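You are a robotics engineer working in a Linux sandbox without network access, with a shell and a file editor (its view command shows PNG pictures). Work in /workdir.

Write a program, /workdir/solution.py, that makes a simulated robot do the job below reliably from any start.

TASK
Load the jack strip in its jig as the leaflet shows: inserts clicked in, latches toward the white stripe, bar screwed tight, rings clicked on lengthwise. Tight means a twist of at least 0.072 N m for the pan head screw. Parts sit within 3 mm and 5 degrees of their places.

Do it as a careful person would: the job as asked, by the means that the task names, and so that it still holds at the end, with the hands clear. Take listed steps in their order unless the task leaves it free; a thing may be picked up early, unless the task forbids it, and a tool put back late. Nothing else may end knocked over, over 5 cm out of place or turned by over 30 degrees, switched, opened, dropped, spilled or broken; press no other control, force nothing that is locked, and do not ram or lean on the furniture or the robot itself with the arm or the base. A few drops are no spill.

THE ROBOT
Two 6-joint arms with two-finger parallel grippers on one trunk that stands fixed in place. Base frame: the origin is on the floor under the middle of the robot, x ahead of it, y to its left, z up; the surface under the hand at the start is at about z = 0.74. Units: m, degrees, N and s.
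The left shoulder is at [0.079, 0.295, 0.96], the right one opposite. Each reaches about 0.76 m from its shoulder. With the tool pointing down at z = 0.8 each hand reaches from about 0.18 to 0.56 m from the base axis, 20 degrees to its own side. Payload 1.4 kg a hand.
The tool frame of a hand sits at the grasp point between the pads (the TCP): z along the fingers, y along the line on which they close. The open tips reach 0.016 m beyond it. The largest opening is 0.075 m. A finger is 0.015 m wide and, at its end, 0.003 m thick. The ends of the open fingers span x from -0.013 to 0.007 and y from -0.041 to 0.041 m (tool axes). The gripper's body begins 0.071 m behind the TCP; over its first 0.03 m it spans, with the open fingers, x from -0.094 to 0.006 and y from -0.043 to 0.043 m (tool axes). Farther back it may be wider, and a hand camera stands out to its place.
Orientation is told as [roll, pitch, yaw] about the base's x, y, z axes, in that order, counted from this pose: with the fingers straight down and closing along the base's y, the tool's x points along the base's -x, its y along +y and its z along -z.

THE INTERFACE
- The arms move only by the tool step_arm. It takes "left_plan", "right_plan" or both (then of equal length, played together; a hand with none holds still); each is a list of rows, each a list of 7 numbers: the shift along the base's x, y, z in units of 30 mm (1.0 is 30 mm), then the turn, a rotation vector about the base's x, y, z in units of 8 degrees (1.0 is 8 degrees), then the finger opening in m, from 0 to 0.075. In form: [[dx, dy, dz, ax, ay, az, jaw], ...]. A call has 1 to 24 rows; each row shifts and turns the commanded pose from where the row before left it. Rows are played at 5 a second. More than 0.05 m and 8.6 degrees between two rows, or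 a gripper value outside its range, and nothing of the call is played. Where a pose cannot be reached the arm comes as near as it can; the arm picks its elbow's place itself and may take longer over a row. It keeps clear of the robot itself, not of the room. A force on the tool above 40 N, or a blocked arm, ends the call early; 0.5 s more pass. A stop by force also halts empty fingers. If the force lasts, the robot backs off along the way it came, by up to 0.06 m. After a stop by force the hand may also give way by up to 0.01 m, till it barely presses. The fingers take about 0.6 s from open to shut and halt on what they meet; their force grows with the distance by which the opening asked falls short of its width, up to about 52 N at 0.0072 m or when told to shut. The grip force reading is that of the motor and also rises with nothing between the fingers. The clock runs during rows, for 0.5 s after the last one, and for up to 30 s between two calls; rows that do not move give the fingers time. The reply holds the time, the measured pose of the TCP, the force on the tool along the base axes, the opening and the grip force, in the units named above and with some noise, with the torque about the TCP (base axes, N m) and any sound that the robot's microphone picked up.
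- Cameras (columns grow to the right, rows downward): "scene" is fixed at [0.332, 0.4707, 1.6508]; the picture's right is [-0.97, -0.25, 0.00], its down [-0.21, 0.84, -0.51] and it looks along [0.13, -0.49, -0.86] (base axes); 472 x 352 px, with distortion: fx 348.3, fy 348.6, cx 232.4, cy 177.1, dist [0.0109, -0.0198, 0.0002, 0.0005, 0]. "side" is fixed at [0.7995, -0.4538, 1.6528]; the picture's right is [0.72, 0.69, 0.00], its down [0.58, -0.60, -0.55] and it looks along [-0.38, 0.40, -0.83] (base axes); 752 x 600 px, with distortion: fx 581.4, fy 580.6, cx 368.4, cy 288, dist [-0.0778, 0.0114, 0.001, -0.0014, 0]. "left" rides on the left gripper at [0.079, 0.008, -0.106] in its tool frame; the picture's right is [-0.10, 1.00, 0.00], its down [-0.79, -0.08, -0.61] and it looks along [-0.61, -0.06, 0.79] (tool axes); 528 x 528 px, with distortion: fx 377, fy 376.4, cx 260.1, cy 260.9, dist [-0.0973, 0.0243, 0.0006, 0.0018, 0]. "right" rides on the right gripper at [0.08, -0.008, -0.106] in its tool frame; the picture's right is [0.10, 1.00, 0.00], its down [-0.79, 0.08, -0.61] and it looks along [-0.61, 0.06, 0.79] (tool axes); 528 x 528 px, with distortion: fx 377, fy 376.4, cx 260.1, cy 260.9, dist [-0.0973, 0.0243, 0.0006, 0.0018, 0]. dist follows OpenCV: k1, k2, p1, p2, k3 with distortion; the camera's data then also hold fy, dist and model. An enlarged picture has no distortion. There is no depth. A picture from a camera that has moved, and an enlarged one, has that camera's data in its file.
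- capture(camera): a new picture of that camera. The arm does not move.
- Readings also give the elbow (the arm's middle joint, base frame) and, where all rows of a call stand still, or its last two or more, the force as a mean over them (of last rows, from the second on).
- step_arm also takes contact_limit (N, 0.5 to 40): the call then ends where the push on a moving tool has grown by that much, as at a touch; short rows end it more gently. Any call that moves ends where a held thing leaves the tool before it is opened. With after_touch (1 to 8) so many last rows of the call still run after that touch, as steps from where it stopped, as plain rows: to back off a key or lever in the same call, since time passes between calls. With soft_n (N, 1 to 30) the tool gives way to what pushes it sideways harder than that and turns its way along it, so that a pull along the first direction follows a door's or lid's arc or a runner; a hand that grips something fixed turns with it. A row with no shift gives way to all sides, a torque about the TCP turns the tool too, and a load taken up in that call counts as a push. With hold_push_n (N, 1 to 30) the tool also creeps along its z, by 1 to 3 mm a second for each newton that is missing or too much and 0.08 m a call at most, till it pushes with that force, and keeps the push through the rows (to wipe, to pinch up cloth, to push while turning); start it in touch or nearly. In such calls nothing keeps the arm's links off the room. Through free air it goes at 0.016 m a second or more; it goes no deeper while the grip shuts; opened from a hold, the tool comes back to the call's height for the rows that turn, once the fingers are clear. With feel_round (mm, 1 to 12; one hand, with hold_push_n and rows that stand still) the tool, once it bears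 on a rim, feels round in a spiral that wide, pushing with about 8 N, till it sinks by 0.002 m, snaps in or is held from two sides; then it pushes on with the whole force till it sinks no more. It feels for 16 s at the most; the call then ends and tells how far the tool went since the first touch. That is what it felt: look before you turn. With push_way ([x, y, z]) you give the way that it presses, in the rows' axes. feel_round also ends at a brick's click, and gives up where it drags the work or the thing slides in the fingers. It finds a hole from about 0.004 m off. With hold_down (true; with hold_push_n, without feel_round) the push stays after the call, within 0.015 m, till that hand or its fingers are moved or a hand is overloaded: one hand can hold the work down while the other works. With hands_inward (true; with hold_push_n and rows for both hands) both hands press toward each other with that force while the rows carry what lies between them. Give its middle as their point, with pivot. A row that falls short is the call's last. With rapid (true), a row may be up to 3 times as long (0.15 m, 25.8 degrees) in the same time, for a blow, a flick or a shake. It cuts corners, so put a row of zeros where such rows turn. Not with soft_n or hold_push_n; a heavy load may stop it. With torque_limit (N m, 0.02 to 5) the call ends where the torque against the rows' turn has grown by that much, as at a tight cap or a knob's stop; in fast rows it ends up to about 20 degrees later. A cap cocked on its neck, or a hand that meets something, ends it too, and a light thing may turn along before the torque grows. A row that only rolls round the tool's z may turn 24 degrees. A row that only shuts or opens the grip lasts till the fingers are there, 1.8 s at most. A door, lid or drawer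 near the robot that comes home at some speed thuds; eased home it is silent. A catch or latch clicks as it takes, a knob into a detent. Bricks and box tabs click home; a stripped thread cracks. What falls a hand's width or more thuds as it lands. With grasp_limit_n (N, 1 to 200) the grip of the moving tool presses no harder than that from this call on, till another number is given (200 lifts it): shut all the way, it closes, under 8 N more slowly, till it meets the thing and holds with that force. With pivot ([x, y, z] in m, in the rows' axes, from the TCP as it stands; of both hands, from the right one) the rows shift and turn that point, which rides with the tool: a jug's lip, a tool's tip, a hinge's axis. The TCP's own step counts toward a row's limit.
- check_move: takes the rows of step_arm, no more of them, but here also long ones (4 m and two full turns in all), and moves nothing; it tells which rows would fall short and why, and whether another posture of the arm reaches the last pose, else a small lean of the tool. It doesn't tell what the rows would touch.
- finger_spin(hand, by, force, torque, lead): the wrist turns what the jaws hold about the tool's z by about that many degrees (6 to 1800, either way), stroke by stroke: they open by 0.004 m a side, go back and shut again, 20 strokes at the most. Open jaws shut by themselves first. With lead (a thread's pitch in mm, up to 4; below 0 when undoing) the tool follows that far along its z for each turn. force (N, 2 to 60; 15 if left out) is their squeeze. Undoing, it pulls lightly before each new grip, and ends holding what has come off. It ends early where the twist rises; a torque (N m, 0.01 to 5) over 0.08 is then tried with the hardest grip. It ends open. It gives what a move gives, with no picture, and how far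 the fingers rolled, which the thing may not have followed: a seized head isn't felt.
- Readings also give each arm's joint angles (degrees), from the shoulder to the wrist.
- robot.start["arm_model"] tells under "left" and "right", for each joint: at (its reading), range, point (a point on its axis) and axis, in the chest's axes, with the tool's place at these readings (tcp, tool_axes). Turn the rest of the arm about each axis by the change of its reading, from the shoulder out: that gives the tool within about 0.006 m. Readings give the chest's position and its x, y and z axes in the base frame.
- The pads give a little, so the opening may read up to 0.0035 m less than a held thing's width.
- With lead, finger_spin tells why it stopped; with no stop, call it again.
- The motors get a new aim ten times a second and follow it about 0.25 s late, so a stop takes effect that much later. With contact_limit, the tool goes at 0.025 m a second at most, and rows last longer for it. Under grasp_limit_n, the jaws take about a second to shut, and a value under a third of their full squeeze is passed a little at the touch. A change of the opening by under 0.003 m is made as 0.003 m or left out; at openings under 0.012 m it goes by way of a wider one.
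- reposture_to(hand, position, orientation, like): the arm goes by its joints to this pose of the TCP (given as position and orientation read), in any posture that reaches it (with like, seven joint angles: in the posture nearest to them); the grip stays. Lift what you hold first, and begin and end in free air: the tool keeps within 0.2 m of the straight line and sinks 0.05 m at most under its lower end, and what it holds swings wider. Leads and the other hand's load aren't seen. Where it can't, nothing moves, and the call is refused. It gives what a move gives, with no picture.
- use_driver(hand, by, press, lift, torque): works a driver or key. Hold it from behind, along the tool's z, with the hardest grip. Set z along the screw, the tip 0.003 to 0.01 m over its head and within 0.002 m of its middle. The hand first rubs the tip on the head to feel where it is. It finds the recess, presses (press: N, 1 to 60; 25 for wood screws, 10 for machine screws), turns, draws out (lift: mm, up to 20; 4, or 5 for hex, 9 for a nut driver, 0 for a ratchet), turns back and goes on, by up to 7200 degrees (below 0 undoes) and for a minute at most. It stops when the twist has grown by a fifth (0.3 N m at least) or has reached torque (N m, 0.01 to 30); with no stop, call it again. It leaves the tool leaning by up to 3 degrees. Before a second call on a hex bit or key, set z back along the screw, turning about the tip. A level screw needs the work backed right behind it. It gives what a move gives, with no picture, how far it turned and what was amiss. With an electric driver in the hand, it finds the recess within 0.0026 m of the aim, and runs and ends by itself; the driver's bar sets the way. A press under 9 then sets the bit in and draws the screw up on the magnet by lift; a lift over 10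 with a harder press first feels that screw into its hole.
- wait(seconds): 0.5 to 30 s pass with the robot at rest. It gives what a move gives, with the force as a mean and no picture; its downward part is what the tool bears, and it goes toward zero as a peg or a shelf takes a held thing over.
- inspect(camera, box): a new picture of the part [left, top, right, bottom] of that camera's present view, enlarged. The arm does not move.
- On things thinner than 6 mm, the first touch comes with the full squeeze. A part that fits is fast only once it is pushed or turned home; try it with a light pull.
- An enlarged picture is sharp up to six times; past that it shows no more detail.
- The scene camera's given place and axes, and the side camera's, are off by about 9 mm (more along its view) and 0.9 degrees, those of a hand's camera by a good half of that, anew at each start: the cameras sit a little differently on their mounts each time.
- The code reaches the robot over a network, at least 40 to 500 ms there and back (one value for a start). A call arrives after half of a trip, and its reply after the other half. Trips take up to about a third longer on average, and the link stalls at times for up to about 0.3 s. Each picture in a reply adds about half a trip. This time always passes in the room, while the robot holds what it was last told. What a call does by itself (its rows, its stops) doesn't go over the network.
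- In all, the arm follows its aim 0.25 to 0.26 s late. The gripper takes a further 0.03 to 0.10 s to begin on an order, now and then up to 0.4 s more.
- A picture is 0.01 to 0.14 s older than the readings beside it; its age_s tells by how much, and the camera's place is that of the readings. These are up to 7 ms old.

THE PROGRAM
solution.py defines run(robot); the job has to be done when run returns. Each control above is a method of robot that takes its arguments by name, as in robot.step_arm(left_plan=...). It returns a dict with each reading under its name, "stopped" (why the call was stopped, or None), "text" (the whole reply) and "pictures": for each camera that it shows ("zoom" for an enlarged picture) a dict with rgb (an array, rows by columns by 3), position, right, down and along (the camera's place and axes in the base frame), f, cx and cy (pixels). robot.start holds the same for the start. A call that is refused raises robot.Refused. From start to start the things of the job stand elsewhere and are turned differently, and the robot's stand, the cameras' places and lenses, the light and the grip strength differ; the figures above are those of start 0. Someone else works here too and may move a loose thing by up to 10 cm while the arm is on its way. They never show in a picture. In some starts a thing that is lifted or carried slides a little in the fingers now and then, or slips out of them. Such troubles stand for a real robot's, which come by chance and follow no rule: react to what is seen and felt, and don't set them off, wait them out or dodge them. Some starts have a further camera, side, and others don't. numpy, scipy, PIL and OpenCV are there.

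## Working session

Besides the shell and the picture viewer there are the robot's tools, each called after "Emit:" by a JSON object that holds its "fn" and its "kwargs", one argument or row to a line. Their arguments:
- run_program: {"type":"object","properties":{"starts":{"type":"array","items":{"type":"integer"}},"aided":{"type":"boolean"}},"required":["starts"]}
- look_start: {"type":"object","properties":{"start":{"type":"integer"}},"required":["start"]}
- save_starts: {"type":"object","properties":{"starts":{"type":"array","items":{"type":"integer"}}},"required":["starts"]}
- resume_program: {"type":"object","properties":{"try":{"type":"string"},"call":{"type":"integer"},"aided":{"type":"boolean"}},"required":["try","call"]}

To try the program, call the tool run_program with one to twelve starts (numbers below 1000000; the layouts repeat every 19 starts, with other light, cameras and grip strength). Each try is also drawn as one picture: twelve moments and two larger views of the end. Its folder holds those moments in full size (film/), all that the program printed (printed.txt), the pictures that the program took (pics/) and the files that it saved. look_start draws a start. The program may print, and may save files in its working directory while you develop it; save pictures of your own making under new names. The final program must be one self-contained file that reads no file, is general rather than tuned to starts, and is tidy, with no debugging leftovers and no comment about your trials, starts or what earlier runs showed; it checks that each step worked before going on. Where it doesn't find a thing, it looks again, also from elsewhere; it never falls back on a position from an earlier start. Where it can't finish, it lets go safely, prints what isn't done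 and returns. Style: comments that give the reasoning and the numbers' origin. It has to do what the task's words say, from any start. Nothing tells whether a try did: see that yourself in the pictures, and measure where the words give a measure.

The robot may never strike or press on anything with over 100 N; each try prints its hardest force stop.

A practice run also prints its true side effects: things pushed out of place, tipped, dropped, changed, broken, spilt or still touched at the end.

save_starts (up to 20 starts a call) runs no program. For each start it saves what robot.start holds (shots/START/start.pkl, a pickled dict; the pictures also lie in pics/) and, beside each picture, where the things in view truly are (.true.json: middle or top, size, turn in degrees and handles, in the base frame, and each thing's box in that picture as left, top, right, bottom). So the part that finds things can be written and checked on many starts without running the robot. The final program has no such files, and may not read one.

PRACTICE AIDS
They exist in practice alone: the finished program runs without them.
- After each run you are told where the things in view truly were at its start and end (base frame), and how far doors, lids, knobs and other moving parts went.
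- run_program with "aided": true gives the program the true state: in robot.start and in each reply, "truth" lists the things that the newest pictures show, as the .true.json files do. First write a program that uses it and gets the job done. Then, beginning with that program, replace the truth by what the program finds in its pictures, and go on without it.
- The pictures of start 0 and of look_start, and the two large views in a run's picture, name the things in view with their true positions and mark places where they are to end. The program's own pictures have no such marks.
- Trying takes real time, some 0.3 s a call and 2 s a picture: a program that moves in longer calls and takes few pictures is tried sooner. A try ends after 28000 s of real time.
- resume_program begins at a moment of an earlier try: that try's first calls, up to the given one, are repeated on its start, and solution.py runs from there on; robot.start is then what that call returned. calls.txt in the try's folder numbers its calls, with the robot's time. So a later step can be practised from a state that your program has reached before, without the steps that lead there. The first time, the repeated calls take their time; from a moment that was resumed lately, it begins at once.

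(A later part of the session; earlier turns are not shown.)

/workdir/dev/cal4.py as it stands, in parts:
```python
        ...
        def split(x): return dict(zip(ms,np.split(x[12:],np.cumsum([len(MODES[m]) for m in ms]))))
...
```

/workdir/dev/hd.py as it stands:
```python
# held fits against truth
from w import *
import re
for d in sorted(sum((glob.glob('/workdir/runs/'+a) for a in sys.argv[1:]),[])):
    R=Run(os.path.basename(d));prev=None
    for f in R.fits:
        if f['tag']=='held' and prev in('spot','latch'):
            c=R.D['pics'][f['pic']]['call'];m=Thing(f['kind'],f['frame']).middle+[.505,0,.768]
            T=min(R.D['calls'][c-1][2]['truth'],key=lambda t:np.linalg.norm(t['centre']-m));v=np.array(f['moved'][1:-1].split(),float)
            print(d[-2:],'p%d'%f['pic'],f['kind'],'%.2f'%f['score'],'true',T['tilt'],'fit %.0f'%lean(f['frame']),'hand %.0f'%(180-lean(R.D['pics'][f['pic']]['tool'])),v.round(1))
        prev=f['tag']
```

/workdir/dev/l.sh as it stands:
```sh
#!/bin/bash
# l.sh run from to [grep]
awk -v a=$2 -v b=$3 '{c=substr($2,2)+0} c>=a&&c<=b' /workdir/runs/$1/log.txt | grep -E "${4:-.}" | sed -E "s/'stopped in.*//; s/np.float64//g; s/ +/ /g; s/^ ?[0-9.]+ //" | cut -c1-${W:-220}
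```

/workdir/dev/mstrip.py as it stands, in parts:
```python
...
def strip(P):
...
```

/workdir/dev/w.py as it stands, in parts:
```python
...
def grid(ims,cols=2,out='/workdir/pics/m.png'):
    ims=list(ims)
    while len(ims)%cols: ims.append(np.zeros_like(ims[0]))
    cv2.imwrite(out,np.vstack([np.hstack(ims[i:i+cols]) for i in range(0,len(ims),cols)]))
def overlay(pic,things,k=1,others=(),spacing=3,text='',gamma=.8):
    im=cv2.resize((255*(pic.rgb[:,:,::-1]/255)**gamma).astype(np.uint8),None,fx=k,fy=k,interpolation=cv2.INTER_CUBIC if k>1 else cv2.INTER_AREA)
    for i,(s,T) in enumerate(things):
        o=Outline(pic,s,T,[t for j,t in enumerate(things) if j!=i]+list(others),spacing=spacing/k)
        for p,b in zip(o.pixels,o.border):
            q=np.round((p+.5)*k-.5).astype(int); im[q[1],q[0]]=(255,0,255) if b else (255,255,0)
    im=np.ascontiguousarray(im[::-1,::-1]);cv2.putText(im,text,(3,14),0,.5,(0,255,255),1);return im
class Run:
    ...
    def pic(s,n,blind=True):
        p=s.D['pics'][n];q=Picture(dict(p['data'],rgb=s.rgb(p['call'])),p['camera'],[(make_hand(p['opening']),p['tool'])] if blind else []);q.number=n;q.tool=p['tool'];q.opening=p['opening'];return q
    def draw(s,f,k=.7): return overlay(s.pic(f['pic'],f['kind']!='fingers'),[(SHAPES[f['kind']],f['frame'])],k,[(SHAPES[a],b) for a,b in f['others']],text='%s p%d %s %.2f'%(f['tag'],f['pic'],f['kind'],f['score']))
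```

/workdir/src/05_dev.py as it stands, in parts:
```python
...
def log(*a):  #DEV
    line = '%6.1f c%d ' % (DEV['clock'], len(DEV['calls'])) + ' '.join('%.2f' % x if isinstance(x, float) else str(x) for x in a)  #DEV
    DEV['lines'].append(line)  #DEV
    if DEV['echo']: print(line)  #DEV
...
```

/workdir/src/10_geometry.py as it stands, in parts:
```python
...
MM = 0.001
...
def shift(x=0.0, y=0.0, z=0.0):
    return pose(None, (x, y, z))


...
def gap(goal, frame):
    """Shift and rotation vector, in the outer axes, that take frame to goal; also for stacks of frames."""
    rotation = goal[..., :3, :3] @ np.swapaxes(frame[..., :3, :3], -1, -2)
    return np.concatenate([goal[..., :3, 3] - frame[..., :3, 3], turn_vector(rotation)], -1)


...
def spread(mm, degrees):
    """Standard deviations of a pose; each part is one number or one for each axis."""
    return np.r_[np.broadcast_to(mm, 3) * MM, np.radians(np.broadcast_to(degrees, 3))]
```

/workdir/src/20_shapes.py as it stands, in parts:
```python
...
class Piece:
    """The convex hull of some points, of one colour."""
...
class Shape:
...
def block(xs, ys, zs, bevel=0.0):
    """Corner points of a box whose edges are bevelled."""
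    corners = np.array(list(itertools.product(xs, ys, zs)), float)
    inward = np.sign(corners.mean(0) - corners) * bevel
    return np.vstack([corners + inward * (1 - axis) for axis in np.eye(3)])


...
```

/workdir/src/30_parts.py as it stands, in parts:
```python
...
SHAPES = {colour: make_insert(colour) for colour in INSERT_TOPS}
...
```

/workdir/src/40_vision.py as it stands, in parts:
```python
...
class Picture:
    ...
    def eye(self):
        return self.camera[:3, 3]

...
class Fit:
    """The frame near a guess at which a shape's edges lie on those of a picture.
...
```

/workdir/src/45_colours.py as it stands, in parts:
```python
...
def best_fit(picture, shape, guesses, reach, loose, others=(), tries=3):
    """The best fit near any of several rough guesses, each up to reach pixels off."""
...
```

```bash
cd /workdir/dev && for s in 31 32 33 34; do ./l.sh 018_start$s 0 160 'adopt.*(holder|ring|screw)'; echo; done | head -50; cat vis.py | head -60
```

```text
c41 fit adopt p19 holder [ 81.5 -273.4 -13.4 -0.6 -0. -179.7] 0.62 0.46
c41 fit adopt p19 ring [ 82.1 -247.8 -20.3 0.6 0. 179.8] 0.73 0.64
c41 fit adopt p19 ring [ 80.9 -296.4 -18.9 0.6 0.1 178.2] 0.68 0.64
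c67 fit adopt p35 holder [-55.7 -43.2 -12.5 0. 0. 179.6] 0.00 0.24
c78 fit adopt p44 holder [ 92. 337.4 -12.5 -0.2 0. 179.8] 0.74 0.69
c78 fit adopt p44 ring [ 86.8 359. -25.2 0.1 -0.1 -90.1] 0.31 0.00
c78 fit adopt p44 screw [ 92.1 362.2 -18.1 -0.1 -0. 178.5] 0.61 0.55
c78 fit adopt p44 ring [ 86.6 307.2 -25.1 0.1 -0. -90.3] 0.34 0.00
c78 fit adopt p44 screw [ 91.9 312.4 -18.1 -0.1 0. 177.6] 0.61 0.56

c45 fit adopt p23 holder [ 80.4 -272.8 -13.9 -0.6 -0. -179.6] 0.53 0.50
c45 fit adopt p23 ring [ 81.2 -247.2 -20.6 -0.6 -0. -179.7] 0.68 0.77
c45 fit adopt p23 ring [ 81.6 -295.9 -20.7 0.5 0.2 178.2] 0.65 0.77
c79 fit adopt p45 holder [ 91.5 337.3 -13.2 -0.1 0.1 180. ] 0.73 0.70
c79 fit adopt p45 ring [ 86. 359.7 -25.9 -0. -0.1 -90.1] 0.31 0.00
c79 fit adopt p45 screw [ 91.5 362. -19. 0. -0.1 -179. ] 0.56 0.49
c79 fit adopt p45 ring [ 85.4 311.3 -25.1 -0. -0.1 -90. ] 0.27 0.00
c79 fit adopt p45 screw [ 91.4 312.3 -18.8 -0. 0.1 174.8] 0.62 0.53

c41 fit adopt p19 holder [ 79. -270.9 -12.7 -0.7 -0. -179.7] 0.63 0.50
c41 fit adopt p19 ring [ 79.6 -245.3 -19.4 0.7 0. 179.7] 0.71 0.51
c41 fit adopt p19 ring [ 78.4 -294. -18.2 0.7 0.1 177.5] 0.71 0.49
c73 fit adopt p40 holder [ 88.7 336.9 -12.9 -0.1 0.1 179.9] 0.71 0.68
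c73 fit adopt p40 ring [ 84.1 354.7 -27. 0. -0.1 -90.1] 0.34 0.00
c73 fit adopt p40 screw [ 88.8 361.6 -18.6 -0.1 0.1 179. ] 0.57 0.54
c73 fit adopt p40 ring [ 83.1 306.6 -25.9 -0. -0.1 -90.2] 0.32 0.00
c73 fit adopt p40 screw [ 88.6 312. -18.4 -0.1 0.1 178.2] 0.58 0.56

c42 fit adopt p20 holder [ 77.1 -272.4 -11.4 -0.4 -0.1 -179.3] 0.54 0.48
c42 fit adopt p20 ring [ 77.5 -246.5 -18.2 -0.4 -0.1 -180. ] 0.68 0.45
c42 fit adopt p20 ring [ 79.7 -295. -16. 0.4 0.1 178.2] 0.70 0.38
c72 fit adopt p39 holder [ 91.6 336.6 -12.5 -0.2 0. 179.8] 0.72 0.68
c72 fit adopt p39 ring [ 86.5 354.4 -27.1 0.1 -0.1 -89.9] 0.34 0.00
c72 fit adopt p39 screw [ 91.7 361.4 -18.2 -0.2 0. 179.4] 0.58 0.54
c72 fit adopt p39 ring [ 84.8 310.9 -25.3 0.1 -0.1 -90.3] 0.31 0.00
c72 fit adopt p39 screw [ 91.5 311.6 -18.2 -0.2 0.1 178.2] 0.58 0.56

import os;os.environ["OMP_NUM_THREADS"]="1";os.environ["OPENBLAS_NUM_THREADS"]="1"
import pickle,sys,time
for f in('00_head','10_geometry','20_shapes','30_parts','40_vision'): exec(compile(open(f'/workdir/old/src1/{f}.py').read(),f,'exec'))
np.set_printoptions(suppress=True,linewidth=200,precision=2)
def camT(p): return pose(Rotation.from_matrix(np.array([p['right'],p['down'],p['along']]).T).as_matrix(),p['position'])
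def pics(run,tag=None):
    L=pickle.load(open(f'/workdir/runs/{run}/log.pkl','rb'))
    return [dict(h=l[1],tag=l[2],data=l[3],truth=l[4],r=l[5],box=l[6],cam=camT(l[3])) for l in L if l[0]=='pic' and (tag is None or l[2] in tag.split())]
def overlay(pic,things,k=2,others=(),spacing=2.5,rot=True):
    im=cv2.resize(pic.rgb[:,:,::-1],None,fx=k,fy=k,interpolation=cv2.INTER_CUBIC)
    for i,(s,T) in enumerate(things):
        o=Outline(pic,s,T,[t for j,t in enumerate(things) if j!=i]+list(others),spacing=spacing)
        for p,b in zip(o.pixels,o.border):
            q=np.round((p+.5)*k-.5).astype(int); im[q[1],q[0]]=(255,0,255) if b else (255,255,0)
            if k>=1.5: im[q[1],q[0]+1]=(255,0,255) if b else (255,255,0)
    return np.ascontiguousarray(im[::-1,::-1]) if rot else im
def grid(ims,cols=2,out='/workdir/pics/m.png'):
    ims=list(ims)
    while len(ims)%cols: ims.append(np.zeros_like(ims[0]))
    cv2.imwrite(out,np.vstack([np.hstack(ims[i:i+cols]) for i in range(0,len(ims),cols)]))
def edge_derivs(model,P,keys):
    S=model(P);D=[]
    for k in keys:
        Q=dict(P);Q[k]+=0.003;S2=model(Q);d=[]
        for a,b in zip(S.pieces,S2.pieces):
            if not len(a.edges):continue
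            e=np.array(a.edges)
            if isinstance(a,Lettering): d.append(np.zeros_like(e)+[0,0,b.height-a.height]);continue
            df=b.points[None,None]-e[:,:,None];i=np.linalg.norm(df,axis=-1).argmin(-1)
            d.append(np.take_along_axis(df,i[...,None,None],2)[:,:,0])
        D.append(np.clip(np.vstack(d)/0.003,-.02,.02))
    return S,np.stack(D,-1)
def bundle(model,P,keys,views,reach=6,sig=3.,P0=None,minscore=0.2):
    """views: dicts with pic,T,guess,loose,others. One relinearisation."""
    n=len(keys);obs=[];cache={}
    for v in views:
        kk=v.get('key')
        if kk not in cache: cache[kk]=edge_derivs(model if kk is None else (lambda P:model(P,kk)),P,keys)
        S,D=cache[kk]
        oth=v.get('others',());oth=oth(v) if callable(oth) else oth
        o=Outline(v['pic'],S,v['T'],oth)
        if len(o.points)<20:continue
        off,ev=o.profiles(v['pic'],reach);seen=carry(v['T'],o.points)
        sl=np.c_[o.across,-(o.across*seen[:,:2]).sum(1)/seen[:,2]]*(v['pic'].f/seen[:,2:])@v['T'][:3,:3]
        E=S.edges[o.edge];t=np.linalg.norm(o.points-E[:,0],axis=1)/np.linalg.norm(E[:,1]-E[:,0],axis=1)
        dp=D[o.edge,0]*(1-t)[:,None,None]+D[o.edge,1]*t[:,None,None]
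        obs.append(dict(v=v,off=off,ev=ev,A=np.c_[sl,np.cross(o.points,sl)],B=np.einsum('nc,nck->nk',sl,dp),x=np.zeros(6),o=o,home=gap(inverse(v['T'])@v['guess'],np.eye(4))))
    G={}
    for i,b in enumerate(obs):G.setdefault(b['v'].get('group',i),[]).append(b)
    obs=[dict(g[0],vs=[b['v'] for b in g],border=np.concatenate([b['o'].border for b in g]),**{k:np.concatenate([b[k] for b in g]) for k in('ev','A','B')}) for g in G.values()]
    y=np.zeros(n);y0=np.array([(P0 or P)[k]-P[k] for k in keys])
    for w in np.geomspace(reach/2,0.7,14):
        H=np.eye(n)/sig**2;g=(y0-y)/sig**2
        for b in obs:
            now=b['A']@b['x']+b['B']@y;pull=b['ev']**2*np.exp(-.5*((b['off']-now[:,None])/w)**2);tot=pull.sum(1)+1e-9
            miss=pull@b['off']/tot-now;tr=tot/(tot+.3)/(3*w)**2;pr=np.diag(1/b['v']['loose']**2)
            AA=(b['A'].T*tr)@b['A']+pr;AB=(b['A'].T*tr)@b['B'];Ag=(b['A'].T*tr)@miss+pr@(b['home']-b['x']);Ai=np.linalg.inv(AA)
            H+=(b['B'].T*tr)@b['B']-AB.T@Ai@AB;g+=(b['B'].T*tr)@miss-AB.T@Ai@Ag;b['s']=(Ai,AB,Ag)
            b['v']['score']=(b['ev']*np.exp(-.5*((b['off']-now[:,None])/1.2)**2)).max(1)[b['border']].mean()
        dy=np.linalg.solve(H,g);y+=dy
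```

```bash
cd /workdir/dev && cat > /tmp/a.py <<'E'
from w import *
ims=[]
for r,p in (('018_start31',19),('018_start34',20),('018_start31',44)):
    R=Run(r);f=[f for f in R.fits if f['pic']==p and f['kind']=='holder'][0]
    ims.append(R.draw(f,.9))
grid(ims,3);print(ims[0].shape)
E
PYTHONPATH=. python3 /tmp/a.py
```

```text
Traceback (most recent call last):
  File "/tmp/a.py", line 1, in <module>
    from w import *
  File "/workdir/dev/w.py", line 3, in <module>
    for f in sorted(glob.glob('/workdir/src/*.py')): exec(compile(open(f).read(),f,'exec'))
                                                     ~~~~^^^^^^^^^^^^^^^^^^^^^^^^^^^^^^^^^^
  File "/workdir/src/00_head.py", line 5, in <module>
    import cv2
ModuleNotFoundError: No module named 'cv2'
```

View /workdir/pics/m.png

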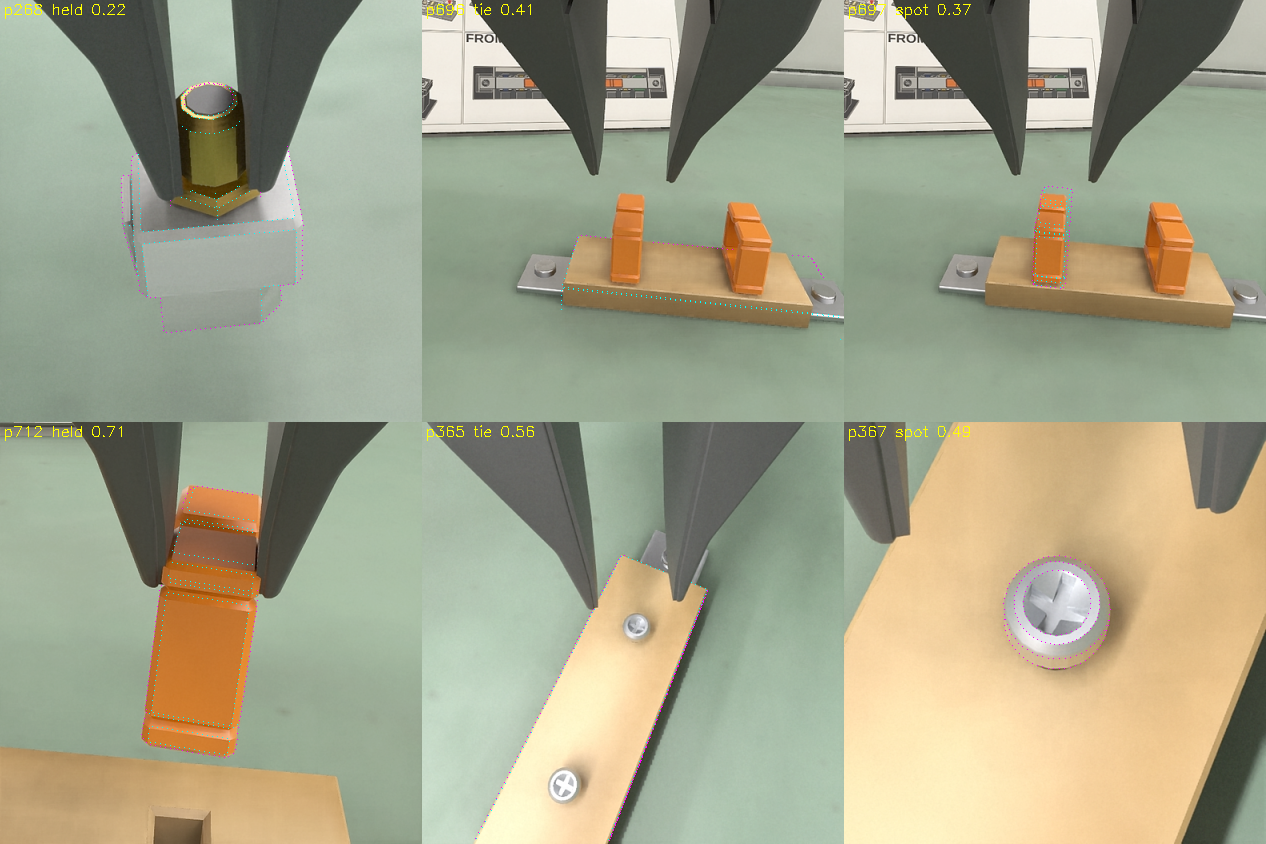

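```bash
cd /workdir/dev && cat > t1.py <<'E'
from w import *
import re
P=[]
for r in ('018_start31','018_start32','018_start33','018_start34'):
    R=Run(r)
    for f in R.fits:
        if f['kind']=='holder' and f['frame'][1,3]<-.2 and f['score']>.3 and (f['tag']=='adopt' or len([p for p in P if p[2]=='tie'])<3): P.append((R.pic(f['pic']),f['frame'],f['tag'],r,f['pic']))
print([(p[2:]) for p in P])
def model(w,l,h,d=25):
    ring=[]
    for y in(-d,d):
        ring+= [Piece(p.points/MM+(0,y,-7),'orange') for p in SHAPES['ring'].pieces]
    return Shape([Piece(block((-w,w),(-l,l),(-h,0),.3),'wood'),Piece(block((-14,14),(-72,72),(-h-1,-h+4)),'unknown')]+ring)
v=np.array([23,50,12,25.]);Ts=[]
for p in P:
    f=best_fit(p[0],model(*v),[shift(x*MM,0,-3*MM)@p[1] for x in (0,6,12)],30,spread(15,3));Ts.append(f.frame);print(f.score,gap(f.frame,np.eye(4))*U)
def sc(v):
    S=model(*v);return [Fit(p[0],S,T,spread(15,3),reaches=(8,4)) for p,T in zip(P,Ts)]
for it in range(2):
  for i in range(4):
    c=[v+np.eye(4)[i]*d*(1,.4)[it] for d in(-2,-1,0,1,2)];r=[sc(x) for x in c];m=[np.mean([f.score for f in x]) for x in r]
    v=c[np.argmax(m)];Ts=[f.frame for f in r[np.argmax(m)]];print(i,np.array(m)*100,v)
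for T in Ts: print(gap(T,np.eye(4))*U)
grid([overlay(p[0],[(model(*v),T)],.8) for p,T in zip(P,Ts)][1:7],3)
E
python3 t1.py
```

```text
[('adopt', '018_start31', 19), ('adopt', '018_start32', 23), ('adopt', '018_start33', 19), ('adopt', '018_start34', 20), ('tie', '018_start34', 696), ('tie', '018_start34', 710)]
0.5833748245201499 [  96.32 -272.78  -19.74   -4.61    0.67  179.81]
0.48680924352837884 [  96.   -272.17  -20.95   -5.13    0.94  179.71]
0.6420333660928201 [  95.66 -270.27  -20.49    4.48   -0.2  -179.76]
0.6146526776201157 [  95.63 -271.49  -20.93    4.61   -0.16 -179.71]
0.44775803124502633 [ 102.54 -269.63  -19.33   -3.05    0.58  179.74]
0.46251363911288507 [ 102.12 -269.12  -19.73   -1.39    0.51  179.95]
0 [54.78 58.39 52.36 48.75 49.02] [22. 50. 12. 25.]
1 [57.03 56.54 58.53 57.7  57.6 ] [22. 50. 12. 25.]
2 [55.97 56.42 58.5  53.74 50.79] [22. 50. 12. 25.]
3 [48.52 51.52 58.51 57.36 52.29] [22. 50. 12. 25.]
0 [56.66 58.69 58.5  56.41 54.42] [21.6 50.  12.  25. ]
1 [57.41 56.91 58.76 58.22 57.8 ] [21.6 50.  12.  25. ]
2 [55.8  57.23 58.78 57.51 55.43] [21.6 50.  12.  25. ]
3 [53.26 56.38 58.78 57.12 56.61] [21.6 50.  12.  25. ]
[  94.85 -272.77  -19.27   -7.11    0.73  179.74]
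[  94.3  -272.14  -20.16   -7.9     0.97  179.58]
[  93.52 -270.27  -19.48    6.79   -0.44 -179.85]
[  94.   -271.46  -20.5     5.95   -0.45 -179.82]
[ 100.67 -269.54  -18.85   -3.25    0.24  179.94]
[ 100.66 -269.14  -19.48   -2.66    0.72  179.8 ]
```

View /workdir/pics/m.png

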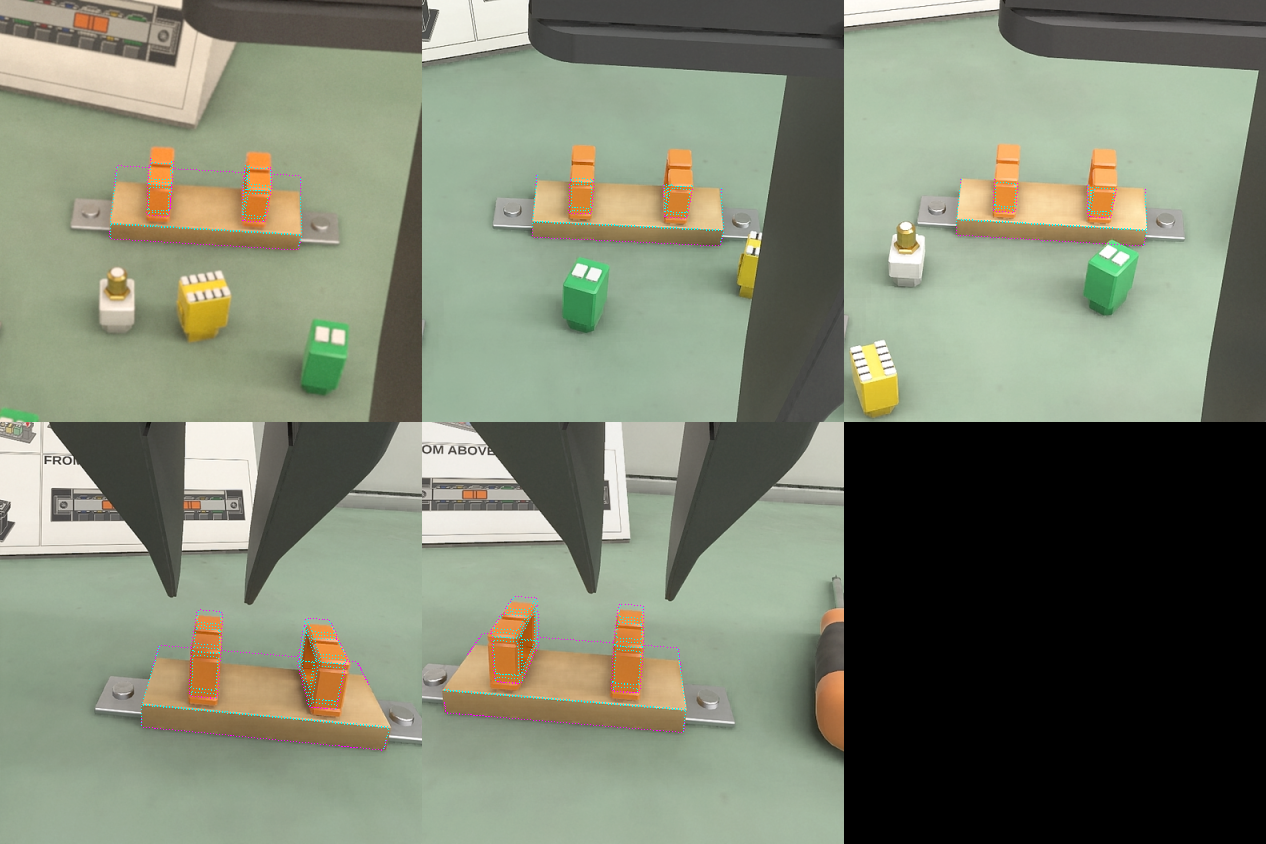

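```bash
cd /workdir/dev && sed -i 's/def model(w,l,h,d=25):/def model(w,l,h,up,d=25):/; s/(0,y,-7)/(0,y,-7+up)/; s/v=np.array(\[23,50,12,25.\])/v=np.array([17,50,10,2.])/; s/spread(15,3)/spread(15,(.15,.15,2))/g; s/-3\*MM)@p/-5*MM)@p/' t1.py && python3 t1.py
```

```text
[('adopt', '018_start31', 19), ('adopt', '018_start32', 23), ('adopt', '018_start33', 19), ('adopt', '018_start34', 20), ('tie', '018_start34', 696), ('tie', '018_start34', 710)]
0.5491362774416519 [  89.48 -272.57  -21.27   -0.61   -0.09 -179.63]
0.5877238004993004 [  88.18 -271.95  -21.41   -0.49   -0.05 -179.68]
0.5983390592274118 [  87.75 -270.1   -21.13   -0.69   -0.06 -179.77]
0.5785811264293393 [  86.8  -271.25  -20.7    -0.31   -0.1  -179.64]
0.5994105822331212 [  96.23 -269.67  -21.41    0.21    0.2   179.92]
0.6100728335978814 [  96.32 -268.9   -22.17   -1.33   -0.09 -179.76]
0 [50.56 55.14 58.81 63.02 53.8 ] [18. 50. 10.  2.]
1 [61.01 61.14 63.09 62.79 60.68] [18. 50. 10.  2.]
2 [55.52 63.67 63.22 56.13 51.4 ] [18. 50.  9.  2.]
3 [61.42 61.35 63.83 58.21 53.71] [18. 50.  9.  2.]
0 [56.22 59.93 63.97 66.25 65.27] [18.4 50.   9.   2. ]
1 [65.01 65.78 66.34 66.54 66.27] [18.4 50.4  9.   2. ]
2 [62.77 65.55 66.7  65.7  63.11] [18.4 50.4  9.   2. ]
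3 [66.72 67.77 66.83 64.29 61.34] [18.4 50.4  9.   1.6]
[  92.32 -272.76  -23.67   -0.12   -0.39 -179.9 ]
[  92.21 -272.16  -25.01   -0.13   -0.41 -179.89]
[  90.83 -270.28  -23.71   -0.19   -0.29 -179.92]
[  91.41 -271.54  -24.69    0.09   -0.34 -179.93]
[  96.05 -269.72  -20.79   -0.5     0.46  179.76]
[  95.93 -268.96  -21.41   -0.73   -0.04 -179.74]
```

View /workdir/pics/m.png

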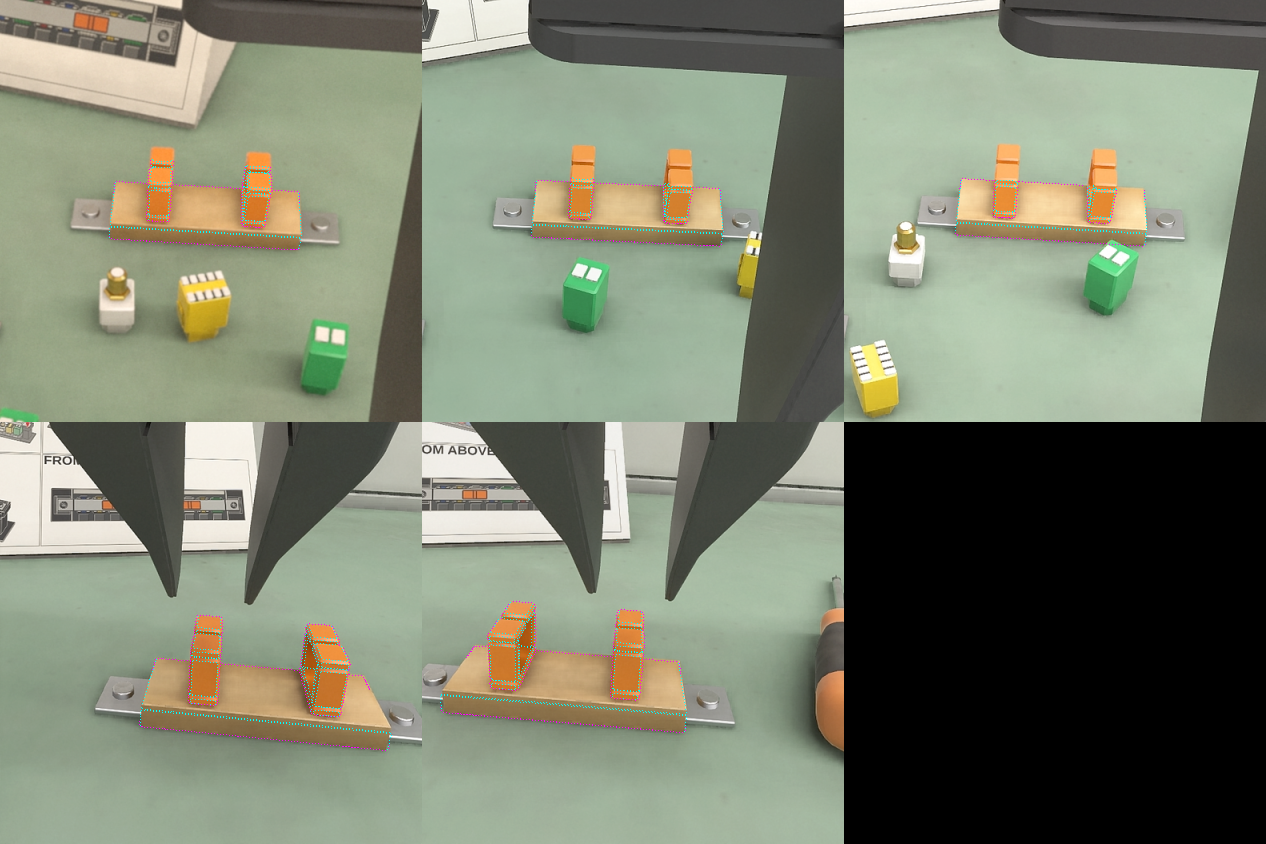

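```bash
cd /workdir/dev && grep -h RELEASED ../runs/018*/log.txt | sed -E 's/ +/ /g' | cut -d' ' -f3- | cut -c1-90 | awk '{print $0}' | sort -k3,3 | awk '{k=$NF; n[k]++; if(k=="False")print} END{for(k in n)print k,n[k]}'; cat > t2.py <<'E'
from w import *
import collections
C=collections.Counter()
for d in sorted(glob.glob('/workdir/runs/01*')):
    try: R=Run(os.path.basename(d))
    except Exception: continue
    for n,k,r in R.D['calls']:
        for l in r['text'].split('\n'):
            if 'heard' in l: C[(n,l[:80])]+=1
for k,v in C.items(): print(k,v)
E
python3 t2.py; grep -hE "TROUBLE" ../runs/018*/log.txt | cut -d' ' -f3- | sed -E 's/^ *c[0-9]+ //' | sort | uniq -c; ls ../runs/018_start31; head -c 1500 ../runs/018_start31/printed.txt
```

```text
RELEASED screw [-0.08 0.83 -0.36 -0.59 0.13 0.06] False
RELEASED screw [-0.35 -0.24 0.29 0.15 0.37 0.26] False
c487 RELEASED bar [-0.65 0.05 0.53 -0.45 -0.5 -0.26] False
c644 RELEASED bar [-0.67 0.15 0.27 -0.33 -0.32 -0.31] False
True 27
False 4
('step_arm', 'heard: snap') 42
      3 TROUBLE it is no longer where it was seen
      2 TROUBLE it is not where it was let go
     25 TROUBLE it is nowhere to be seen
     20 TROUBLE it missed its hole
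      1 TROUBLE no hand can get a grip on it
calls.txt
dev.pkl
film
film.png
ground.png
log.txt
pics
printed.txt
solution.py
the blue insert in port 4: it missed its hole
the blue insert in port 7: it is no longer where it was seen
the red insert in port 6: it missed its hole
the red insert in port 6: it is not where it was let go
the red insert in port 6: it is nowhere to be seen
the red insert in port 6: it is nowhere to be seen
the red insert in port 6: it is nowhere to be seen
the red insert in port 6: it is nowhere to be seen
the red insert in port 6: it is nowhere to be seen
the red insert in port 6: it is nowhere to be seen
the red insert in port 6: it is nowhere to be seen
the red insert in port 6: it is nowhere to be seen
gave up on the red insert in port 6
Not done: the red insert in port 6, the yellow insert in port 2, the yellow insert in port 9, the green insert in port 5, the green insert in port 10, the white insert in port 3, the white insert in port 8, the bar, the left screw, the right screw, the left ring, the right ring
```

```bash
cd /workdir && cp -r src old/src3 && cd dev && python3 hd.py '018*' | cut -c1-120 && W=200 ./l.sh 018_start31 160 330 'STEP|TROUBLE|fit held|over|take|RELEASED'
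```

```text
31 p49 blue 0.66 true 0 fit 1 hand 1 [-0.2 -0.1 -0.2 -0.2  0.1  0.1]
31 p51 blue 0.65 true 0 fit 1 hand 0 [-0.2 -0.4 -0.2  0.6 -0.  -0.1]
31 p81 blue 0.54 true 0 fit 1 hand 14 [-0.6 -0.1 -0.  -0.   0.5  0.2]
31 p164 blue 0.68 true 1 fit 1 hand 16 [-0.1 -0.2 -0.2  0.7 -0.   0.1]
31 p184 red 0.54 true 0 fit 13 hand 40 [ 1.6 -0.3 -0.8  0.7 13.6  0.2]
32 p50 blue 0.63 true 1 fit 1 hand 1 [-0.2 -0.2 -0.   0.6  0.   0.7]
32 p70 blue 0.62 true 0 fit 1 hand 14 [ 0.2  0.1 -0.1  0.2  0.2  0.9]
32 p96 blue 0.59 true 0 fit 1 hand 10 [-0.   0.4  0.1 -0.1  0.2  0.4]
32 p116 red 0.62 true 0 fit 14 hand 41 [ 2.5  0.2 -2.2  0.2 14.   0.6]
33 p45 blue 0.56 true 0 fit 1 hand 1 [-1.5  0.1  0.6  0.1  0.   0. ]
33 p77 blue 0.58 true 0 fit 1 hand 14 [-0.4 -0.1  0.4  0.6  0.2  0.3]
33 p103 blue 0.68 true 0 fit 0 hand 15 [-1.2 -0.   0.4 -0.1  0.  -0.2]
33 p117 red 0.62 true 0 fit 1 hand 20 [-0.8  0.2  1.6 -0.3 -0.  -0.2]
33 p139 yellow 0.52 true 0 fit 0 hand 10 [-0.8 -0.  -0.   0.3  0.4  0.4]
33 p171 yellow 0.69 true 0 fit 1 hand 9 [-1.  -0.1  0.4  0.   0.  -0.2]
33 p193 green 0.57 true 0 fit 2 hand 29 [-1.7  0.   0.4 -0.1  1.1  0.1]
33 p221 green 0.59 true 0 fit 1 hand 4 [-1.5  0.  -0.8 -0.1 -0.7 -0.1]
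33 p237 white 0.40 true 0 fit 1 hand 15 [-1.4  0.1  0.4 -0.   0.1 -0.1]
33 p257 white 0.56 true 0 fit 0 hand 15 [-0.6 -0.4 -0.2  0.7  0.1  0.1]
33 p270 bar 0.55 true 1 fit 2 hand 25 [ 0.  -0.2  1.   1.5  0.2 -0.8]
33 p300 screw 0.56 true 15 fit 14 hand 6 [ -0.9   2.7  -2.1 -12.6  -6.8  -2.2]
34 p44 blue 0.64 true 0 fit 1 hand 1 [-1.1 -0.  -0.2 -0.   0.  -0.2]
34 p46 blue 0.54 true 0 fit 0 hand 5 [-0.6 -0.1 -0.   0.2  0.  -0. ]
34 p70 blue 0.62 true 0 fit 1 hand 14 [-0.7 -0.1 -0.1  0.1  0.3 -0.1]
34 p90 blue 0.61 true 0 fit 0 hand 15 [-0.3  0.1 -0.6 -0.  -0.1  0.6]
34 p112 red 0.51 true 0 fit 4 hand 40 [-0.1 -0.   0.1 -0.5  3.6 -0.4]
34 p114 red 0.59 true 1 fit 1 hand 20 [-1.4 -0.3 -0.1  1.1  0.5  0.8]
34 p150 yellow 0.54 true 0 fit 1 hand 29 [-3.  -0.1  1.2  0.7  0.1  0.8]
34 p178 yellow 0.55 true 0 fit 1 hand 9 [-2.9  0.1  4.8  0.1 -1.9  0.8]
34 p212 green 0.53 true 1 fit 1 hand 24 [-3.  -0.3 -0.6  0.4  0.7 -0.5]
34 p214 green 0.56 true 0 fit 0 hand 24 [-1.2 -0.  -0.3 -0.1 -1.  -0.1]
34 p232 green 0.62 true 0 fit 1 hand 4 [-1.3  0.1 -0.7 -0.1  0.1  0. ]
34 p268 white 0.22 true 0 fit 1 hand 15 [-1.1 -0.1 -0.1  0.1 -0.1 -0.1]
34 p282 white 0.65 true 0 fit 0 hand 15 [-1.1 -0.   0.1  0.1  0.3  0. ]
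34 p346 bar 0.57 true 1 fit 1 hand 26 [-1.1 -0.2  1.3 -0.3 -0.1 -0. ]
34 p368 screw 0.58 true 15 fit 15 hand 10 [  1.1   2.8   0.3 -13.5  -4.2  -4.6]
34 p579 screw 0.56 true 2 fit 2 hand 39 [-1.6 -0.4  2.4  3.1 -0.   0.7]
34 p712 ring 0.71 true 2 fit 2 hand 36 [-3.2  1.4  8.6 -1.5  2.6  3.8]
c161 fit held p89 blue [-0.1 29. 8.4 0.2 0.1 0. ] 0.45 [ 0.15 0.13 -0.26 -0.2 -0.06 -0. ] [ 7.01 -0.09 34.04]
c175 over [ 0. -0.79 9.27 -0.1 -0.35 -0.01]
c177 over [ 0. -0.79 9.27 -0.16 -0.44 -0. ]
c179 over [ 0. -0.76 9.27 -0.3 -0.58 0.01]
c181 over [ 0.01 -0.74 9.27 -0.38 -0.61 0.03]
c184 over [ 0.15 -1.25 9.37 -1.05 -1.44 -0.69]
c184 TROUBLE it missed its hole
c184 STEP the blue insert in port 4 1
c190 fit held p113 blue [-2. 30.8 7.6 -0.1 0.3 0.1] 0.45 [ 0. 0.05 -0.08 -0.14 -0.08 -0.13] [ 7.02 -0.05 33.96]
c192 fit held p115 blue [ 1.3 28.6 11.5 -0.3 -0. -0.1] 0.42 [-0.19 -0.18 0.35 0.33 0.11 0.12] [ 6.82 -0.23 34.31]
c194 fit held p117 blue [ 0.6 29.2 10.3 -0.2 0.4 -0.1] 0.44 [-0.12 -0.16 0.21 0.29 0.06 0.06] [ 6.89 -0.21 34.17]
c206 over [ 0.05 1.11 7.21 0.03 -0.37 -0. ]
c208 over [ 0.04 1.11 7.21 0.2 -0.43 0.01]
c210 over [ 0.04 1.1 7.19 0.43 -0.49 0.02]
c212 over [ 0.05 1.08 6.88 0.65 -0.55 0.16]
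c220 RELEASED blue [ 0.12 0.3 0.86 0.32 -0.49 0.52] True
c220 STEP the blue insert in port 7 0
c220 take blue 1.42 right 16.40 [ 0. -10. 114.]
c225 TROUBLE it is no longer where it was seen
c225 STEP the blue insert in port 7 1
c273 take blue 4.86 right 21.00 [-0. 15. 26.]
c283 fit held p164 blue [ -30.7 -319.8 -7.5 -0.4 1.1 115.9] 0.68 [-0.12 -0.15 -0.23 0.72 -0.04 0.07] [-8.07 -0.15 35.59]
c286 fit held p166 blue [ -0.7 -31.8 11.8 -0.4 -0.7 -0.1] 0.71 [ 0.31 0.03 -0.4 -0.16 0.03 0.02] [-7.76 -0.12 35.19]
c288 fit held p168 blue [ -0.4 -31. 10.4 -0.4 -0.7 -0.1] 0.71 [ 0.2 0.01 -0.34 -0.06 -0.07 0.04] [-7.56 -0.11 34.85]
c290 fit held p170 blue [ 1. -28.4 10.7 -0. -0.4 -0.1] 0.72 [ 0.14 -0. -0.28 0. -0.05 -0.03] [-7.42 -0.12 34.57]
c294 over [ 0. 0.33 7.39 0.23 0.59 -0.18]
c296 over [ 0.01 0.31 7.28 0.71 0.76 -0.24]
c298 over [-0.01 0.31 7.16 0.78 0.72 -0.01]
c300 over [-0. 0.32 6.6 1.07 0.86 0.15]
c308 RELEASED blue [ 0.01 0.47 1.54 3.86 -0.68 0.26] True
c308 STEP the red insert in port 6 0
c308 take red 6.98 left 21.00 [ 0. -40. 69.]
c317 fit held p184 red [-80.7 268.3 -6.3 3.7 18. 157.8] 0.54 [ 1.65 -0.29 -0.78 0.68 13.56 0.19] [17.37 -0.29 30.61]
c320 fit held p186 red [ 0.4 -6.4 30.8 0.2 -1. -0.2] 0.62 [-0.28 -0.03 0.33 0.12 -0.45 0.26] [17.09 -0.32 30.94]
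c322 fit held p188 red [-0.2 -7.8 28.5 0.1 -0.7 0.2] 0.63 [-0. 0.02 -0.01 -0.3 0.07 -0.12] [17.09 -0.31 30.94]
c324 fit held p190 red [ 0.8 -9.2 29.3 -0.3 -0.4 -0.3] 0.65 [ 0.01 -0.05 -0.01 0.24 0.02 0.04] [17.1 -0.36 30.92]
c330 over [ 0.49 -2.12 6.01 -0.47 0.13 -0.01]
```

```bash
cd /workdir/dev && cat > ov.py <<'E'
# landing table: one line for each lowering
import sys,glob,re
for d in sorted(sum((glob.glob('/workdir/runs/'+a) for a in sys.argv[1:]),[])):
    out=''
    for l in open(d+'/log.txt'):
        if ' STEP ' in l:
            if '|' in out: print(out)
            out=d[-3:]+' '+l.split()[1]+' '+re.sub('the | insert in port|\n','',l.split('STEP ')[1])
        if ' over ' in l: v=re.search(r'\[(.*?)\]',l)[1].split();out+=' |%.1f %.1f %.1f'%tuple(map(float,v[:3]))
        if 'feel_round' in l: out+=' FEEL'
        if 'snap' in l: out+=' SNAP'
        if 'TROUBLE' in l: out+=' !'+l.split('TROUBLE')[1].strip()[:20]
    if '|' in out: print(out)
E
python3 ov.py '018*' | cut -c1-170 | awk '!(/screw [3-9]/ || /red 6 [2-9]/)'
```

```text
t31 c86 blue 1 0 |-0.3 -1.1 6.2 |-0.3 -1.1 5.7 |-0.3 -1.2 4.8 |-0.3 -1.2 4.3 SNAP
t31 c145 blue 4 0 |0.0 -0.8 9.3 |0.0 -0.8 9.3 |0.0 -0.8 9.3 |0.0 -0.7 9.3 FEEL |0.1 -1.2 9.4 !it missed its hole
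t31 c184 blue 4 1 |0.1 1.1 7.2 |0.0 1.1 7.2 |0.0 1.1 7.2 |0.1 1.1 6.9 FEEL SNAP
t31 c225 blue 7 1 |0.0 0.3 7.4 |0.0 0.3 7.3 |-0.0 0.3 7.2 |-0.0 0.3 6.6 FEEL SNAP
t31 c308 red 6 0 |0.5 -2.1 6.0 |0.6 -2.9 5.8 |0.3 -0.6 6.6 |-0.1 0.9 7.8 FEEL |-0.1 5.9 6.0 !it missed its hole
t31 c339 red 6 1 |-1.9 -0.4 4.5 !it is not where it w
t32 c87 blue 1 0 |-0.1 -0.4 6.7 |-0.1 -0.5 6.6 |-0.1 -0.4 6.2 |-0.1 -0.5 5.7 FEEL |0.0 -0.3 2.2 SNAP
t32 c118 blue 4 0 |0.1 -0.1 6.9 |0.2 -0.1 5.0 |0.2 -0.1 4.6 SNAP
t32 c156 blue 7 0 |-0.0 -0.0 6.0 |0.0 -0.0 5.7 |0.0 -0.0 5.4 |0.0 -0.0 5.0 FEEL SNAP
t32 c191 red 6 0 |0.2 -8.1 30.7 |0.1 -4.5 31.0 |0.2 -1.7 30.2 |-1.2 -0.4 28.9 FEEL |-2.4 0.9 26.2 !it missed its hole
t32 c231 red 6 1 |1.1 -5.2 29.8 |0.7 -1.8 30.5 |0.6 -1.4 30.0 |0.5 -1.1 29.6 FEEL |-0.9 -0.1 28.3 !it missed its hole
t33 c81 blue 1 0 |0.1 -0.3 7.1 |0.1 -0.3 6.9 |0.1 -0.3 6.8 |0.1 -0.3 6.1 FEEL SNAP
t33 c126 blue 4 0 |-0.3 -0.1 6.8 |-0.3 -0.1 6.3 |-0.3 -0.1 5.9 |-0.3 -0.1 5.8 FEEL |-0.2 -0.1 2.6 SNAP
t33 c164 blue 7 0 |0.0 -0.0 5.8 |0.1 -0.0 4.6 SNAP
t33 c192 red 6 0 |-0.1 -0.2 7.2 |-0.1 -0.2 7.0 |-0.1 -0.2 6.7 |-0.1 -0.2 6.7 FEEL |-0.1 -0.4 3.3 SNAP
t33 c231 yellow 2 0 |0.3 0.8 6.6 |0.3 0.8 6.3 |0.3 0.8 6.2 |0.3 0.8 5.7 FEEL SNAP
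t33 c276 yellow 9 0 |-0.6 -0.1 6.9 |-0.5 -0.1 6.5 |-0.5 -0.1 6.5 |-0.5 -0.1 6.4 FEEL SNAP
t33 c313 green 5 0 |0.7 -0.4 7.6 |0.6 -0.4 7.6 |0.6 -0.4 7.6 |0.6 -0.5 7.5 FEEL SNAP
t33 c354 green 10 0 |0.1 -0.0 4.3 SNAP
t33 c384 white 3 0 |0.1 1.1 3.1 SNAP
t33 c417 white 8 0 |0.3 -0.5 2.4 SNAP
t33 c444 bar 0 |-0.2 2.6 2.7 |-0.1 4.3 2.7 |0.3 1.0 1.4 |0.3 1.1 0.7
t33 c487 left screw 0 |0.2 -0.7 3.4 |0.4 -1.0 3.1 !it missed its hole
t33 c521 left screw 1 |-0.1 -0.3 2.5 |-0.1 -0.3 2.4 !it missed its hole
t33 c544 left screw 2 |0.3 0.1 3.8 |0.3 -0.1 3.9 !it missed its hole
t34 c79 blue 1 0 |-0.0 -0.8 6.6 |-0.0 -0.8 6.4 |-0.0 -0.8 6.2 |-0.0 -0.9 5.9 FEEL SNAP
t34 c128 blue 4 0 |-0.1 -0.1 6.1 |-0.1 -0.1 5.2 |-0.0 -0.1 4.5 SNAP
t34 c159 blue 7 0 |0.0 -0.0 6.3 |0.0 0.0 5.7 |0.0 0.0 5.6 |0.0 -0.0 5.4 FEEL SNAP
t34 c196 red 6 0 |0.2 -1.5 7.2 |0.2 -1.5 6.3 |0.2 -1.5 5.7 |0.2 -1.5 5.7 FEEL SNAP
t34 c266 yellow 2 0 |0.1 -0.6 7.1 |0.1 -0.6 7.0 |0.1 -0.6 7.0 |0.1 -0.6 6.6 FEEL SNAP
t34 c306 yellow 9 0 |0.1 -0.0 3.1 SNAP
t34 c339 green 5 1 |0.3 0.2 4.9 |0.1 0.3 1.6 SNAP
t34 c426 green 10 0 |-0.1 0.7 7.4 |-0.4 0.3 5.0 |-0.2 0.6 5.2 |-0.4 0.3 2.2 SNAP
t34 c478 white 3 0 |0.8 0.1 7.9 |0.3 0.8 2.1 SNAP
t34 c507 white 8 0 |0.6 1.2 9.0 |0.6 1.2 9.0 |0.6 1.2 8.9 |0.6 1.2 8.9 FEEL |0.7 0.9 8.9 !it missed its hole
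t34 c545 white 8 1 |1.2 0.2 8.0 |1.2 0.2 8.0 |1.1 0.1 7.9 |1.1 0.1 7.9 FEEL SNAP
t34 c577 bar 1 |0.2 0.0 0.8
t34 c644 left screw 0 |0.2 -1.4 2.6 |0.2 -1.4 2.6 !it missed its hole
t34 c676 left screw 1 |0.4 0.1 2.7 |0.4 0.1 2.7 !it missed its hole
t34 c696 left screw 2 |-0.0 -0.4 2.8 |0.0 -0.5 2.9 !it missed its hole
t34 c1435 right screw 0 |-0.4 1.9 -0.2
t34 c2089 left ring 1 |0.2 -0.5 7.2 |0.1 -0.6 7.2 |0.1 -0.6 7.1 |0.1 -0.6 7.1 FEEL |0.3 0.1 7.3 !it missed its hole
t34 c2168 left ring 2 |-1.0 -0.4 6.7 |-1.0 -0.4 6.7 |-0.8 -0.1 6.8 |-0.4 0.3 6.8 FEEL |-0.8 2.4 0.8 SNAP
```

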